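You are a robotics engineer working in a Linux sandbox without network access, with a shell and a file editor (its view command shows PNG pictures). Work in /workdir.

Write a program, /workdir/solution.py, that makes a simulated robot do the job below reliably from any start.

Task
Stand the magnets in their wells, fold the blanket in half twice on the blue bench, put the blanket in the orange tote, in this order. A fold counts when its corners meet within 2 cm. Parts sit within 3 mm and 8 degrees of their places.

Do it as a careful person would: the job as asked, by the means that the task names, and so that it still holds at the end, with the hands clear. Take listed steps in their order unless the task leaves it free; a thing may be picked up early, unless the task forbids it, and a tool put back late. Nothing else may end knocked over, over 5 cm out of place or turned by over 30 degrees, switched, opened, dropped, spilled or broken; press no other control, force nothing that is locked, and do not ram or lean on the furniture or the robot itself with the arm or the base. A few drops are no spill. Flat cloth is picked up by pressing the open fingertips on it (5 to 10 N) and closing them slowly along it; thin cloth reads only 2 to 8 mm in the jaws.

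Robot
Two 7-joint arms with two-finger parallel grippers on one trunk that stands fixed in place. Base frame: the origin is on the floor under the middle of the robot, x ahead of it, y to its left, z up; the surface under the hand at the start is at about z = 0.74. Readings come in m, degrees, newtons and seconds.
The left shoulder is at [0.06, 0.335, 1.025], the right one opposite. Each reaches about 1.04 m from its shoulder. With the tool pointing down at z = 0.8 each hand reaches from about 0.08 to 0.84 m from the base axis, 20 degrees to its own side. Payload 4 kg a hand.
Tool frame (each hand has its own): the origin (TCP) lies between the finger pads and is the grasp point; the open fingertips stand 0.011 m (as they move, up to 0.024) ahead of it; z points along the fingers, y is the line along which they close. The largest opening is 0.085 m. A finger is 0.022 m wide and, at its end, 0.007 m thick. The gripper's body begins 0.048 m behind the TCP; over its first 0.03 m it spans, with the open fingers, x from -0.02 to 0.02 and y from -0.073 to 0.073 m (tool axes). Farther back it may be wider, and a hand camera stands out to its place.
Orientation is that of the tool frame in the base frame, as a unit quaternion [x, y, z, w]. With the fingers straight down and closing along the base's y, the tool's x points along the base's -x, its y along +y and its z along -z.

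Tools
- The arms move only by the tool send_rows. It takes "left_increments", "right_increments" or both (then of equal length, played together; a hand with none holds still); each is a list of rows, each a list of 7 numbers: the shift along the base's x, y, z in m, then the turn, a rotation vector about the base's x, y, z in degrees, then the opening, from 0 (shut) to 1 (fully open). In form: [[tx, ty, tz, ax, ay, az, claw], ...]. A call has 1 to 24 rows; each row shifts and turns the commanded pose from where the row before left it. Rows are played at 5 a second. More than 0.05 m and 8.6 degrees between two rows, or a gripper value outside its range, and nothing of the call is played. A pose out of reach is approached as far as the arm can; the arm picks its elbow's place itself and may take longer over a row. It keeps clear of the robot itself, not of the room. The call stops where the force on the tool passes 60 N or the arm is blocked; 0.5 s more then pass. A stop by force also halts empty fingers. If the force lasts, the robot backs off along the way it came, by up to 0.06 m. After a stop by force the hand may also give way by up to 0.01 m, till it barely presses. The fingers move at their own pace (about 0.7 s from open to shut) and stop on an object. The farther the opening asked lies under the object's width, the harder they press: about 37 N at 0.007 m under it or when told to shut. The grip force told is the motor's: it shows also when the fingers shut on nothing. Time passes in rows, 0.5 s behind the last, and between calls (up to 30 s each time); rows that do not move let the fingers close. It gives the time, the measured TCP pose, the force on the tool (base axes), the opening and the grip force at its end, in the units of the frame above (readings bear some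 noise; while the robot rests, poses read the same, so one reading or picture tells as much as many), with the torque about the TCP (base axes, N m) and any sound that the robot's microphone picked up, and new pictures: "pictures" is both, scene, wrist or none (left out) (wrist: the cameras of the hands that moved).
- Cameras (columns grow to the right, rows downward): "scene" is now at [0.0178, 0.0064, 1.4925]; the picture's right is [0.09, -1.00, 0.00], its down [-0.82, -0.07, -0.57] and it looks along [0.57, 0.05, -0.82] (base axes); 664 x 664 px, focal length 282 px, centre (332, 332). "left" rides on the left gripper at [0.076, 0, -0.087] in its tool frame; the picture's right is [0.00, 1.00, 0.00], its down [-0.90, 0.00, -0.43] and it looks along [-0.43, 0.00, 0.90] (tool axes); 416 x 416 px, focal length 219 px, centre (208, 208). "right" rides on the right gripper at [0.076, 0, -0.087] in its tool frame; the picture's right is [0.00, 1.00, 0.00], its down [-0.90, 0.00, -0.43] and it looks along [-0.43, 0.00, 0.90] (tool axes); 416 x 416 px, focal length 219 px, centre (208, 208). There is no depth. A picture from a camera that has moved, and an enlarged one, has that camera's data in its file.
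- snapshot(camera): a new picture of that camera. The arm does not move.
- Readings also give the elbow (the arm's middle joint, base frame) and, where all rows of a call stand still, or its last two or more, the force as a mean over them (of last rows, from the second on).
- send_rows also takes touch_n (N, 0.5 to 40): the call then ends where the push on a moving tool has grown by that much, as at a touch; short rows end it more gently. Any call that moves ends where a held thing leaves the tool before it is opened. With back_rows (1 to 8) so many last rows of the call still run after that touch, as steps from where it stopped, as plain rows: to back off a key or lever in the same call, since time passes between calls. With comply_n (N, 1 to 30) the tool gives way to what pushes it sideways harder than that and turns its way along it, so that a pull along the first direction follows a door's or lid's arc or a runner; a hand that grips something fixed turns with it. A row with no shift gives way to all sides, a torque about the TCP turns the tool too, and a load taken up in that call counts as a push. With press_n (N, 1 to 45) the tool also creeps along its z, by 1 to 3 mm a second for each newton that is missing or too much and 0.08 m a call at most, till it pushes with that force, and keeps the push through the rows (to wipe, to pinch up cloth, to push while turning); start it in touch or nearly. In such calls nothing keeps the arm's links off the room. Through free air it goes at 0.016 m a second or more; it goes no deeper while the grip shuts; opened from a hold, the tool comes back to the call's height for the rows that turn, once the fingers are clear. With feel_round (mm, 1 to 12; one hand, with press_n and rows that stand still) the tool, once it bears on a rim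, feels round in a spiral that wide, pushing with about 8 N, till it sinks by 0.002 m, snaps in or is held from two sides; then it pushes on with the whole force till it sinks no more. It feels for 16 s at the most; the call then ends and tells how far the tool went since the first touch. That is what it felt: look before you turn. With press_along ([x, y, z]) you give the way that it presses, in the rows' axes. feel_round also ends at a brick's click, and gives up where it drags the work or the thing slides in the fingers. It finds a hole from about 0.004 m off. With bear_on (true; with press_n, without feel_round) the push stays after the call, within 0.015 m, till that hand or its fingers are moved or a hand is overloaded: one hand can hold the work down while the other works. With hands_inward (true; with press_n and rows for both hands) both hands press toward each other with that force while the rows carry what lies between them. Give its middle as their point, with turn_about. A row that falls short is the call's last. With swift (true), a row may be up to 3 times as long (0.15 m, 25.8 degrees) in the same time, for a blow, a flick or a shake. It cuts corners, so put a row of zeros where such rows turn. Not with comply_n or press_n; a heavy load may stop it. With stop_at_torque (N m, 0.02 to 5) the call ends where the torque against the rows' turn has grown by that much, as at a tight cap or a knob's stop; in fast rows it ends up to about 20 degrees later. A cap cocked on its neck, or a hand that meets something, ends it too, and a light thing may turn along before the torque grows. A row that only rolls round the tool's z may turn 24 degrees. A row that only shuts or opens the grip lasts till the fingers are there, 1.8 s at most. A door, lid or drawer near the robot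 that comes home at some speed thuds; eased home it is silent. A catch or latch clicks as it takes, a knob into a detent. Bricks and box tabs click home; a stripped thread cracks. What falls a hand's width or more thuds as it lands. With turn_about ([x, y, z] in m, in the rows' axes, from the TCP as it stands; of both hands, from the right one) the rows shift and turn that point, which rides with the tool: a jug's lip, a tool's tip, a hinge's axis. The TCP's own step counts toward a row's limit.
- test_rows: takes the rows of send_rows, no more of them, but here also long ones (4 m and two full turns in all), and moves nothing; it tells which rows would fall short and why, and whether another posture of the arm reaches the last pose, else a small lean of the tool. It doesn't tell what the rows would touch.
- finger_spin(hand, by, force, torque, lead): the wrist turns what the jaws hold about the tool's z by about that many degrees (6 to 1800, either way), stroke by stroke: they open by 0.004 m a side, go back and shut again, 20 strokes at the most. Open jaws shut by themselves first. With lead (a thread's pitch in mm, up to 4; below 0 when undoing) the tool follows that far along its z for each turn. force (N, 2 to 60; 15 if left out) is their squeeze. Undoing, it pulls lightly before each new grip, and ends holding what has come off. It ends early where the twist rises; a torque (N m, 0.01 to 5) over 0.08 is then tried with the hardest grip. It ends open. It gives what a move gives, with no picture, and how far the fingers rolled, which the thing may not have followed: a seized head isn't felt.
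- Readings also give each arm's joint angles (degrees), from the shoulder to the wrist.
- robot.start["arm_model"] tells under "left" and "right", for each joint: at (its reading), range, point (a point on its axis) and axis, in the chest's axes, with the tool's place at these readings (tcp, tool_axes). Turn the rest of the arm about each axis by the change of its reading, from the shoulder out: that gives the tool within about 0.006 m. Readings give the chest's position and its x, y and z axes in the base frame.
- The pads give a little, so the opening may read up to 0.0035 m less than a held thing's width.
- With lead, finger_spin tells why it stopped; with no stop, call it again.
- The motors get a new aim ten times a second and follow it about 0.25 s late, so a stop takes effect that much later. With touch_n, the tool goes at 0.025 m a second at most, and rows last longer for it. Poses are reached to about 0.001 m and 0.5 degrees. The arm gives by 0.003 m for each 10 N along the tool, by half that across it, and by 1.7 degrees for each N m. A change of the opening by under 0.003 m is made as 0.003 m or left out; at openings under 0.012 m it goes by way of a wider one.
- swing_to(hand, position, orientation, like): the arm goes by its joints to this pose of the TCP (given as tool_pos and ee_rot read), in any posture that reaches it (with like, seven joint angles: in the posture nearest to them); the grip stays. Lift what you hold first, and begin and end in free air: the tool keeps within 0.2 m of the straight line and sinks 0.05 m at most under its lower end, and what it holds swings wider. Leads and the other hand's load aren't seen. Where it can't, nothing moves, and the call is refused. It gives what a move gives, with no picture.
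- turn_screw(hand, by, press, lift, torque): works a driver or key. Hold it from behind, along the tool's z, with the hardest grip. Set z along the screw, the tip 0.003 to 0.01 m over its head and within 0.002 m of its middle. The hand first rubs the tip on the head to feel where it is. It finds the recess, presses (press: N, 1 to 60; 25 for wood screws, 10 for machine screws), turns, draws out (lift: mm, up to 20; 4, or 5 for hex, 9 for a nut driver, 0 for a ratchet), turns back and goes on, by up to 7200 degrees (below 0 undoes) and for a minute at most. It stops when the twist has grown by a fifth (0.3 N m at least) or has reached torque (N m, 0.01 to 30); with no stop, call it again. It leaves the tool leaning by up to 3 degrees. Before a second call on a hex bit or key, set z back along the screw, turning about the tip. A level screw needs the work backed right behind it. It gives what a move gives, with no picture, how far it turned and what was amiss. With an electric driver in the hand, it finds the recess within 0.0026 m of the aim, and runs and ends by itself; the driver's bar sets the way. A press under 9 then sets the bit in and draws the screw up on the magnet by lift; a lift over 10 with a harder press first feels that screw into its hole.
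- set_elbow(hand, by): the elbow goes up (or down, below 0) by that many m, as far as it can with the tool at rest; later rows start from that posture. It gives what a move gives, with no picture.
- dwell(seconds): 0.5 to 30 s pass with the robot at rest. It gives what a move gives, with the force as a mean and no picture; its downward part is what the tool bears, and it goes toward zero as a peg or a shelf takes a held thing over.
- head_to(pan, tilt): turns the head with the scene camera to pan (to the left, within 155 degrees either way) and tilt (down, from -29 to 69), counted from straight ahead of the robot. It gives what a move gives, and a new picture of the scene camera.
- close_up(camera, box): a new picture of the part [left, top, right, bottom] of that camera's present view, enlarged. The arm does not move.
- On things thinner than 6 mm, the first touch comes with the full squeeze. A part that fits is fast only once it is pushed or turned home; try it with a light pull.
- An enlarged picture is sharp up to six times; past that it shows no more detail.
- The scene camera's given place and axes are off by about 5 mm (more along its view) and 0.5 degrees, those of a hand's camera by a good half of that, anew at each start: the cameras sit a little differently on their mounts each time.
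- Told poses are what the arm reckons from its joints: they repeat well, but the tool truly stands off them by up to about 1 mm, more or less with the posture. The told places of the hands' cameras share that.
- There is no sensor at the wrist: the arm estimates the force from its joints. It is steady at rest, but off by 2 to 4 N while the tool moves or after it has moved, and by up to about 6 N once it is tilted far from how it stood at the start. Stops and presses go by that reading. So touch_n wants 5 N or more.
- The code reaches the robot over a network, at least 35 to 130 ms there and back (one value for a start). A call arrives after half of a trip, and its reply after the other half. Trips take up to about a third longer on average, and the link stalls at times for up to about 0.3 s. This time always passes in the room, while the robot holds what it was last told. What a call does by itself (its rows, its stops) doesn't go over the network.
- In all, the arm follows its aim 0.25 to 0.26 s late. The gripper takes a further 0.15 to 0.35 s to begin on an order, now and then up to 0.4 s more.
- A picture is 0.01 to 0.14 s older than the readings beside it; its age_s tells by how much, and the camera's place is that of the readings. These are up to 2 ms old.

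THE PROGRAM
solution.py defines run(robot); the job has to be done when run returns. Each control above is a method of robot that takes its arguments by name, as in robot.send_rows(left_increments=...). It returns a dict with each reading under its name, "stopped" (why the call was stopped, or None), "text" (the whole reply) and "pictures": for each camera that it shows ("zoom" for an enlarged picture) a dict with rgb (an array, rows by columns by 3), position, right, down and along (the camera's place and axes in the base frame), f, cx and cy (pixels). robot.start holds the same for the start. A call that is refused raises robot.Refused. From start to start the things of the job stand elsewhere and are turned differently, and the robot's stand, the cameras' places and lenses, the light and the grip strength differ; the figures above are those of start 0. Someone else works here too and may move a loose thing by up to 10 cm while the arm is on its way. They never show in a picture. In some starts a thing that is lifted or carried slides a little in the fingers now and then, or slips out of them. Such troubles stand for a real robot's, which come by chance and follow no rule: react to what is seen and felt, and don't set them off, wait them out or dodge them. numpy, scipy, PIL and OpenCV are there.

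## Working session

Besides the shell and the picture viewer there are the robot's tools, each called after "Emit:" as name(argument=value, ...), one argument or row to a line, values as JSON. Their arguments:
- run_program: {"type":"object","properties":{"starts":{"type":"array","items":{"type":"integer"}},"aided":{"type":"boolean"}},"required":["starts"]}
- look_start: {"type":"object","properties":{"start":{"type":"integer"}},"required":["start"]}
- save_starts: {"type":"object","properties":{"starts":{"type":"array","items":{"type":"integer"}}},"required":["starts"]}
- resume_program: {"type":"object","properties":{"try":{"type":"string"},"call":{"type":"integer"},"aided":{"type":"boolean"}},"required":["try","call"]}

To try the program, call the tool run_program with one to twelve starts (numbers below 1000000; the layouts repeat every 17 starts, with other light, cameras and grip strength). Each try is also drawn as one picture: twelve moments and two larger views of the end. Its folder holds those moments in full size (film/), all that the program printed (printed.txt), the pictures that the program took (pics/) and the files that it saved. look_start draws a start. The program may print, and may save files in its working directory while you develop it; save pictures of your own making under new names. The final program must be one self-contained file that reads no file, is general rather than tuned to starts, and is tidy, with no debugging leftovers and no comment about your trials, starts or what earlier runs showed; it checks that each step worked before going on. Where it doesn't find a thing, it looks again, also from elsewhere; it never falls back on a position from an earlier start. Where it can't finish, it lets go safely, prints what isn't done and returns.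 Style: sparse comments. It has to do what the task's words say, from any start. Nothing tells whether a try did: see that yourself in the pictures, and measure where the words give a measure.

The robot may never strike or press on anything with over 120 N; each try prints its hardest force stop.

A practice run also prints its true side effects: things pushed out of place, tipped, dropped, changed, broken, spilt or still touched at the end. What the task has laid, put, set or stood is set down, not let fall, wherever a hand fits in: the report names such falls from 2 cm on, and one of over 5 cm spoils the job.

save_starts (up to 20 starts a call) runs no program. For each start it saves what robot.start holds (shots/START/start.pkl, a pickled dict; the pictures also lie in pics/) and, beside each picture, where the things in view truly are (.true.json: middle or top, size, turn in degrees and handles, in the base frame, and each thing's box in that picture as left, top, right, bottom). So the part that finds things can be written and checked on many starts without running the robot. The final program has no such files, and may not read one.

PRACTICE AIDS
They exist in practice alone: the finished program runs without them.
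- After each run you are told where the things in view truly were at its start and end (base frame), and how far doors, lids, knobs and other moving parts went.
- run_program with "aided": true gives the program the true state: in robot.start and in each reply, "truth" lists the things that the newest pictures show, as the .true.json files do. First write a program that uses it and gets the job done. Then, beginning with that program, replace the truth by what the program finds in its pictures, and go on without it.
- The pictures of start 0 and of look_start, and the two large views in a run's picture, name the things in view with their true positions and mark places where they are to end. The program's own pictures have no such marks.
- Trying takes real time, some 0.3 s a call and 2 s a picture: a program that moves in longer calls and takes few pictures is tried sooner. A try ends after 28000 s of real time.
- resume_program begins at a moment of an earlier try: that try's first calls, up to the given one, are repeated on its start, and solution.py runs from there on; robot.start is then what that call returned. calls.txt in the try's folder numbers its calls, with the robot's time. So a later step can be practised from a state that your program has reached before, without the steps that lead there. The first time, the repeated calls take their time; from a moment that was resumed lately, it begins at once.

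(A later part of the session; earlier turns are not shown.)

```bash
cd /workdir && ls dev && wc -l dev/core.py dev/room.py dev/magnets.py dev/cloth.py && cat dev/core.py
```

```text
base0.py
base1.py
bench_truth.py
chk_plan.py
cloth.py
cloth_old.py
cloth_v2.py
cloth_v3.py
cloth_v4.py
cloth_v5.py
core.py
core_v2.py
dbg.py
e1.py
e2.py
e3.py
e4.py
e5.py
e6.py
lg.sh
magnets.py
mont.py
off.py
resume.py
room.py
sum.sh
t1.py
t10.py
t11.py
t12.py
t13.py
t14.py
t15.py
t16.py
t17.py
t18.py
t19.py
t2.py
t20.py
t3.py
t4.py
t5.py
t6.py
t7.py
t8.py
t9.py
  451 dev/core.py
  139 dev/room.py
  234 dev/magnets.py
  544 dev/cloth.py
 1368 total
"""Stand the magnets in their wells, fold the blanket twice, and lay it in the tote."""
import collections
import itertools
import math

import cv2
import numpy as np
from scipy import ndimage, optimize
from scipy.spatial.transform import Rotation

HANDS = ('left', 'right')
SIDE = {'left': 1, 'right': -1}
OTHER = {'left': 'right', 'right': 'left'}
UP = np.array([0.0, 0.0, 1.0])

SHOULDER = {h: np.array([0.06, 0.335 * SIDE[h], 1.025]) for h in HANDS}
UPPER_ARM, FOREARM, WRIST_TO_TIP = 0.421, 0.314, 0.333
TIP = 0.024
STROKE = 0.085
TOP = 0.74
BENCH_TINT = np.array([0.75, 0.91, 1.0])


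class Setback(Exception):
    """A step did not work out."""


# ---------------------------------------------------------------- geometry
# A pose is [x, y, z, heading, tilt, bank]: the place of the shut fingertips, the way the hand's
# camera faces, and how far the fingers point from straight down to that way and to its right.

def norm(v):
    return np.linalg.norm(v, axis=-1)


def unit(v):
    return v / norm(v)[..., None]


def way(degrees):
    a = np.radians(degrees)
    return np.stack([np.cos(a), np.sin(a), np.zeros_like(a)], -1)


def heading(v):
    return np.degrees(np.arctan2(v[..., 1], v[..., 0]))


def wrap(degrees):
    return (degrees + 180) % 360 - 180


def at(p, z):
    q = np.array(p, float)
    q[..., 2] = z
    return q


class Frame:
    """A place and a way on the bench top; several at once if they are arrays."""

    def __init__(self, origin, az):
        self.origin, self.az = origin, np.asarray(az, float)
        self.ahead, self.left = way(az), way(az + 90)

    def __call__(self, ahead, left=0.0, up=0.0):
        return self.origin + ahead * self.ahead + left * self.left + up * UP

    def __getitem__(self, index):
        return Frame(self.origin[index], self.az[index])

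    def shifted(self, ahead, up=0.0):
        return Frame(self(ahead, 0, up), self.az)

    def local(self, points):
        d = points[..., :3] - self.origin
        return d @ self.ahead, d @ self.left


def grid(centre, radius, cell):
    ticks = np.arange(-radius, radius, cell)
    return centre + np.stack([*np.meshgrid(ticks, ticks, indexing='ij'), np.zeros((len(ticks),) * 2)], -1)


def pose(p, az, tilt, bank=0):
    p = np.asarray(p, float)
    return np.stack(np.broadcast_arrays(p[..., 0], p[..., 1], p[..., 2], az, tilt, bank), -1)


def moved(q, by):
    return q + np.concatenate([by, np.zeros_like(by)], -1)


def axes(q):
    t, b = np.radians(q[..., 4:5]), np.radians(q[..., 5:6])
    f, down = way(q[..., 3]), way(q[..., 3] - 90) * np.sin(b) - UP * np.cos(b)
    x, z = f * np.cos(t) - down * np.sin(t), f * np.sin(t) + down * np.cos(t)
    return x, np.cross(z, x), z


def rotation(q):
    return Rotation.from_matrix(np.stack(axes(q), -1))


def outward(hand, p):
    return heading(p[..., :3] - SHOULDER[hand])


def joints(hand, q):
    """Wrist and raised elbow for a pose."""
    wrist = q[..., :3] - WRIST_TO_TIP * axes(q)[2]
    span = norm(wrist - SHOULDER[hand])[..., None]
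    along = (wrist - SHOULDER[hand]) / span
    foot = np.clip((UPPER_ARM ** 2 - FOREARM ** 2 + span ** 2) / (2 * span), 0, UPPER_ARM)
    lift = unit(UP - along[..., 2:] * along)
    return wrist, SHOULDER[hand] + foot * along + np.sqrt(UPPER_ARM ** 2 - foot ** 2) * lift


def posture(hand, q):
    """Rough joint angles for a pose, with the elbow up."""
    wrist, elbow = joints(hand, q)
    az = outward(hand, wrist)
    upper, fore, tool = (math.degrees(math.atan2(v @ way(az), v[2])) % 360
                         for v in (elbow - SHOULDER[hand], wrist - elbow, axes(q)[2]))
    roll = SIDE[hand] * (az - heading(axes(q)[1]) - 90)
    return [float(wrap(a)) for a in (-SIDE[hand] * az, upper, 0, fore - upper, 0, max(wrap(tool - fore), 10), roll)]


def strain(hand, q):
    """0 where the arm is at ease, 1 near the end of a joint's range."""
    wrist, elbow = joints(hand, q)
    span = norm(wrist - SHOULDER[hand])
    bend = np.degrees(np.arccos(np.clip((unit(wrist - elbow) * axes(q)[2]).sum(-1), -1, 1)))
    turn = np.abs(wrap(q[..., 3] - outward(hand, wrist)))
    parts = [(span - 0.63) / 0.09, (span - 0.7) / 0.01, (0.36 - span) / 0.09, (0.3 - span) / 0.02,
             (bend - 85) / 27, (turn - 100) / 50]
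    return sum(np.maximum(p, 0) ** 2 for p in parts)


def straightness(hand, q):
    """Grows as the wrist nears its straight posture, where it may flip over."""
    wrist, elbow = joints(hand, q)
    out = way(outward(hand, wrist))
    fore, tool = (np.degrees(np.arctan2((v * out).sum(-1), -v[..., 2])) for v in (wrist - elbow, axes(q)[2]))
    return (np.maximum(20 - (fore - tool), 0) / 50) ** 2


def choices(hand, p, az=None, tilt=25, tilts=(0, 40), swing=0, roll=0):
    """Poses at each point p round the wished heading and tilt, and their costs."""
    p = np.asarray(p, float)
    az = outward(hand, p) if az is None else np.broadcast_to(az, p.shape[:-1])
    grid = np.meshgrid(np.arange(-swing, swing + 1, 15), np.arange(tilts[0], tilts[1] + 1, 10 if roll else 5),
                       np.arange(-roll, roll + 1, 15))
    turns, leans, rolls = (a.ravel() for a in grid)
    q = pose(p[..., None, :], az[..., None] + turns, leans, rolls)
    return q, strain(hand, q) + straightness(hand, q) + (turns / 150) ** 2 + ((leans - tilt) / 80) ** 2 + (rolls / 45) ** 2


def pick(poses, index):
    return np.take_along_axis(poses, index[..., None, None], -2)[..., 0, :]


def easiest(hand, p, *wishes, **freedom):
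    """The least strained of the choices, and its cost."""
    q, cost = choices(hand, p, *wishes, **freedom)
    return pick(q, cost.argmin(-1)), cost.min(-1)


HAND_BALLS = np.array([  # tool x, tool y, distance behind the tips, radius
    [0, 0, 0.02, 0.022], [0, 0.04, 0.075, 0.03], [0, -0.04, 0.075, 0.03], [0, 0, 0.13, 0.045],
    [0.076, 0, 0.125, 0.03], [-0.076, 0, 0.125, 0.03], [0.06, 0, 0.175, 0.045],
    [0, 0, 0.2, 0.045], [0, 0, 0.27, 0.045], [0, 0, 0.333, 0.055]])
RADII = np.r_[HAND_BALLS[:, 3], np.full(7, 0.055)]


def balls(hand, q):
    x, y, z = (a[..., None, :] for a in axes(q))
    wrist, elbow = (a[..., None, :] for a in joints(hand, q))
    s = np.array([0.25, 0.5, 0.75, 1.0])[:, None]
    b = HAND_BALLS
    return np.concatenate([q[..., None, :3] + b[:, :1] * x + b[:, 1:2] * y - b[:, 2:3] * z,
                           wrist + s * (elbow - wrist), elbow + s[:3] * (SHOULDER[hand] - elbow)], -2)


def clearance(poses):
    """Free space between the two arms."""
    a, b = (balls(h, poses[h]) for h in HANDS)
    squares = (a * a).sum(-1)[..., :, None] + (b * b).sum(-1)[..., None, :] - 2 * a @ b.swapaxes(-1, -2)
    return (np.sqrt(abs(squares)) - (RADII[:, None] + RADII)).min((-1, -2))


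# ---------------------------------------------------------------- pictures

Patch = collections.namedtuple('Patch', 'middle radius roundness points')


def rings(mask):
    """The outlines of a mask's patches as (column, row), largest first."""
    found = cv2.findContours(mask.astype(np.uint8), cv2.RETR_EXTERNAL, cv2.CHAIN_APPROX_NONE)[0]
    return [ring[:, 0] for ring in sorted(found, key=cv2.contourArea, reverse=True)]


def filled(ring, like):
    return cv2.fillPoly(np.zeros(like.shape, np.uint8), [ring], 1) > 0


class View:
    def __init__(self, picture, gain=1.0, shift=(0, 0, 0)):
        self.rgb = np.asarray(picture['rgb'])
        self.axes = np.array([picture['right'], picture['down'], picture['along']], float)
        self.place = np.asarray(picture['position'], float) + shift @ self.axes
        self.f = picture['f']
        self.centre = np.array([picture['cx'], picture['cy']]) - 0.5
        soft = cv2.GaussianBlur(self.rgb.astype(np.float32), (0, 0), 0.8) * gain + 2
        self.r, self.g, self.b = np.moveaxis(soft, -1, 0)

    def pixel(self, points):
        d = (points - self.place) @ self.axes.T
        return self.centre + self.f * d[..., :2] / np.maximum(d[..., 2:], 1e-3)

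    def shows(self, points, border=6):
        px = self.pixel(points)
        return ((px > border) & (px < self.rgb.shape[0] - border)).all(-1)

    def ray(self, pixels):
        d = (np.asarray(pixels, float) - self.centre) / self.f
        return d @ self.axes[:2] + self.axes[2]

    def ground(self, pixels, z=TOP):
        ray = self.ray(pixels)
        return self.place + ray * (z - self.place[2]) / np.minimum(ray[..., 2:], -0.05)

    def sample(self, image, points, outside=0.0):
        px = self.pixel(points)
        return ndimage.map_coordinates(image.astype(np.float32), [px[..., 1], px[..., 0]], order=1, cval=outside)

    def yellow(self):
        return (self.b < 0.8 * self.g) & (self.g > 0.68 * self.r) & (self.g < 0.99 * self.r) & (self.r > 35)

    def orange(self):
        return (self.g < 0.68 * self.r) & (self.b < 0.9 * self.g) & (self.r > 60)

    def pale_blue(self):
        tinted = (self.r < 0.84 * self.b) & (self.g > 0.83 * self.b) & (self.g < 0.99 * self.b) & (self.g > 65)
        return tinted & (self.g > 0.68 * np.median(self.g[tinted])) if tinted.any() else tinted

    def deep_blue(self):
        return (self.r < 0.6 * self.b) & (self.g < 0.78 * self.b) & (self.b > 45)

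    def patches(self, mask, z):
        """The patches of a mask, laid onto a level."""
        labels, _ = ndimage.label(mask)
        for pixels in ndimage.value_indices(labels, ignore_value=0).values():
            points = self.ground(np.stack(pixels[::-1], -1), z)
            areas = ((points - self.place) @ self.axes[2]) ** 3 / (self.f ** 2 * (self.place[2] - z))
            middle = np.average(points, 0, areas)
            radius = math.sqrt(abs(areas.sum()) / math.pi)
            yield Patch(middle, radius, radius / max(norm(points - middle).max(), radius), points)

    def white_balance(self):
        """Gains that give the bench, the bluest wide surface, its true tint."""
        lit = np.stack([self.r, self.g, self.b], -1)[(self.g > 60) & (self.b < 250)]
        tint = lit[:, 0] / lit[:, 2]
        gain = BENCH_TINT / np.median(lit[tint < 1.08 * np.percentile(tint, 4)], 0)
        return gain / gain[1]

    def mount_error(self, tcp, turn, gap):
        """How far the camera sits off its told place, from the open fingers' outline; None if that is not clear."""
        pads = tcp + turn.apply([[x, s * gap / 2, z] for s in (-1, 1)
                                 for x, z in ((0.011, 0.011), (-0.011, 0.011), (-0.011, -0.02))])
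        px = self.pixel(pads).reshape(2, 3, 2)
        rows = np.arange(int(px[0, 0, 1]) + 14, int(px[0, 1, 1]) + 26)
        edges = []
        for (column, _), s in zip(px[:, 1], (-1, 1)):
            columns = int(column) + s * np.arange(-14, 28)
            strip = self.rgb[rows[:, None], columns].sum(-1).astype(float)
            level = (strip[:, :4].mean(1) + np.percentile(strip, 15, axis=1)) / 2
            first = np.maximum((strip < level[:, None]).argmax(1), 1)
            light, dark = (strip[np.arange(len(rows)), first + k] for k in (-1, 0))
            edges.append(columns[first] - s * (level - dark) / np.maximum(light - dark, 1))

        def misfit(shift):
            outline = self.pixel(pads - shift @ self.axes).reshape(2, 3, 2)
            return np.concatenate([np.interp(rows, p[:, 1], p[:, 0]) - e for p, e in zip(outline, edges)])

        fit = optimize.least_squares(misfit, np.zeros(3), x_scale=0.001, loss='cauchy', f_scale=0.5)
        return fit.x if np.percentile(abs(fit.fun), 90) < 0.8 else None


# ---------------------------------------------------------------- motion

class Arms:
    def __init__(self, robot):
        self.robot = robot
        self.now = robot.start
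        self.claw = {h: 1.0 for h in HANDS}
        self.gain, self.shift = {}, {}
        scene = View(robot.start['pictures']['scene'])
        self.focus = scene.ground(scene.centre)

    def call(self, name, **arguments):
        try:
            reply = getattr(self.robot, name)(**arguments)
        except self.robot.Refused as refusal:
            raise Setback(f'{name} was refused: {refusal}') from refusal
        if 'left_tool_pos' in reply:
            self.now = reply
        return reply

    def look(self, camera, reply=None):
        """A camera's view, from a reply if it holds one; the camera is calibrated as soon as a view allows it."""
        if not reply or camera not in reply['pictures']:
            reply = self.call('snapshot', camera=camera)
        picture = reply['pictures'][camera]
        if camera not in self.gain:
            self.gain[camera] = View(picture).white_balance()
        if camera in HANDS and camera not in self.shift and reply is self.now and self.gap(camera) > STROKE - 0.0005:
            shift = View(picture).mount_error(self.now[camera + '_tool_pos'], self.turned(camera), self.gap(camera))
            print('shift', camera, shift, self.gain[camera])
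            if shift is not None:
                self.shift[camera] = shift
        return View(picture, self.gain[camera], self.shift.get(camera, (0, 0, 0)))

    def gap(self, hand):
        return self.now[hand + '_finger_gap']

    def holds(self, hand):
        return self.claw[hand] == 0 and self.gap(hand) > 0.001

    def turned(self, hand):
        return Rotation.from_quat(self.now[hand + '_ee_rot'])

    def tip(self, hand):
        return np.array(self.now[hand + '_tool_pos']) + self.turned(hand).apply([0, 0, TIP])

    def pose(self, hand):
        x, y, z = self.turned(hand).as_matrix().T
        az = heading(y) + 90
        tilt = math.degrees(math.atan2(z @ way(az), x @ way(az)))
        return pose(self.tip(hand), wrap(az), tilt, math.degrees(math.asin(y[2])))

    def play(self, rows, pictures='none', **options):
        count = len(next(iter(rows.values())))
        for i in range(0, count, 24):
            part = {h + '_increments': np.asarray(r[i:i + 24], float).tolist() for h, r in rows.items()}
            reply = self.call('send_rows', pictures=pictures if i + 24 >= count else 'none', **part, **options)
            if reply['stopped']:
                break
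        return reply

    def route(self, ways, step=0.045, ease=False):
        """Poses of both hands, row by row, along the given waypoints."""
        knots = {}
        for h, points in ways.items():
            k = np.array([self.pose(h), *points])
            out = outward(h, k)
            k[:, 3] = out + wrap(k[:, 3] - out)
            knots[h] = k
        legs = [np.diff(k, axis=0) for k in knots.values()]
        length = np.max([np.maximum(norm(d[:, :3]) / step, norm(d[:, 3:]) / 7.5) for d in legs], 0)
        marks = np.r_[0, np.cumsum(length + 1e-6)]
        pace = np.ones(math.ceil(marks[-1]))
        if ease and len(pace) > 1:
            pace = np.r_[0.25, 0.6, pace[1:], 0.6, 0.25]
        times = np.r_[0, np.cumsum(pace)] / pace.sum() * marks[-1]
        return {h: np.stack([np.interp(times, marks, k[:, i]) for i in range(6)], 1) for h, k in knots.items()}

    def room(self, track):
        """Free space between the arms at each row of a route."""
        return clearance({h: track.get(h, self.pose(h)) for h in HANDS})

    def glide(self, ways, step=0.045, rest=0, ease=True, pictures='none', **options):
        """Moves the hands together through their waypoints, and checks that they got there."""
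        track = self.route(ways, step, ease)
        room = self.room(track)
        if room[1:].min() < min(0.0, room[0] - 0.003):
            raise Setback('the arms would meet')
        rows = {}
        for h, q in track.items():
            turn = Rotation.concatenate([self.turned(h), rotation(q[1:])])
            place = q[:, :3] - turn.apply([0, 0, TIP])
            steps = np.c_[np.diff(place, axis=0), (turn[1:] * turn[:-1].inv()).as_rotvec(degrees=True)]
            steps[:, 3:] /= np.maximum(norm(steps[:, 3:]) / 8.5, 1)[:, None]
            steps = np.r_[steps, np.zeros((rest, 6))]
            rows[h] = np.c_[steps, np.full(len(steps), self.claw[h])]
        reply = self.play(rows, pictures, **options)
        if not options and any(norm(self.tip(h) - q[-1, :3]) > 0.02 for h, q in track.items()):
            raise Setback('a hand did not get to its place')
        return reply

    def go(self, hand, *points, **options):
        return self.glide({hand: points}, **options)

    def view_from(self, hand, *points, rest=0):
        return self.look(hand, self.go(hand, *points, rest=rest, pictures='wrist'))

    def swing(self, hand, q):
        """Goes by the joints, to a posture with the elbow up and the wrist mid-range."""
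        turn = rotation(q)
        self.call('swing_to', hand=hand, position=(q[:3] - turn.apply([0, 0, TIP])).tolist(),
                  orientation=turn.as_quat().tolist(), like=posture(hand, q))
        if norm(self.tip(hand) - q[:3]) > 0.02:
            raise Setback('a hand did not get to its place')

    def at_ease(self, hand):
        angles = self.now[hand + '_joint angles']
        sag = norm(self.now[hand + '_elbow'] - joints(hand, self.pose(hand))[1])
        return sag < 0.12 and angles[5] > 0 and max(abs(angles[2]), abs(angles[4])) < 80

    def grip(self, hands, opening):
        for h in hands:
            self.claw[h] = min(opening / STROKE, 1.0)
        self.play({h: [[0] * 6 + [self.claw[h]]] for h in hands})

    def rest_pose(self, hand):
        p = SHOULDER[hand] + 0.5 * way(outward(hand, self.focus) + SIDE[hand] * 40)
        return pose(at(p, 1.06), outward(hand, p), 25)

    def rise(self, *hands, z=0.88):
        low = {h: [moved(self.pose(h), (z - self.tip(h)[2]) * UP)] for h in hands if self.tip(h)[2] < z - 0.01}
        if low:
            self.glide(low)

    def reach(self, goals, pictures='none'):
        """Takes the open hands to their poses or else their rests; by way of these if they are in each other's way."""
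        for h in HANDS:
            self.claw[h] = 1.0
        goals = {h: goals.get(h, self.rest_pose(h)) for h in HANDS}
        cramped = [h for h in HANDS if not self.at_ease(h)]
        direct = self.room(self.route({h: [goals[h]] for h in HANDS}))
        if cramped or direct.min() < min(0.04, direct[0] - 0.005, direct[-1] - 0.005):
            self.rise(*HANDS)
            for h in sorted(HANDS, key=lambda h: -self.room(self.route({h: [self.rest_pose(h)]})).min()):
                (self.swing if h in cramped else self.go)(h, self.rest_pose(h))
        moving = [h for h in HANDS if norm(self.tip(h) - goals[h][:3]) > 0.005 or self.gap(h) < STROKE - 0.003
                  or (self.turned(h).inv() * rotation(goals[h])).magnitude() > 0.03]
        return self.glide({h: [goals[h]] for h in moving or HANDS}, pictures=pictures)

    def view_at(self, hand, q):
        return self.look(hand, self.reach({hand: q}, 'wrist'))


def eye(hand, centre, height):
    """A pose from which the hand's camera looks down on a point."""
    return easiest(hand, at(centre, TOP + height) - 0.03 * way(outward(hand, centre)), tilts=(0, 70))[0]


def nearer(point):
    """The hand that gets to a point more easily."""
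    return min(HANDS, key=lambda h: easiest(h, point, tilts=(0, 40 + 100 * (point[2] - TOP)))[1]
               + 0.2 * norm(point - SHOULDER[h]))
```

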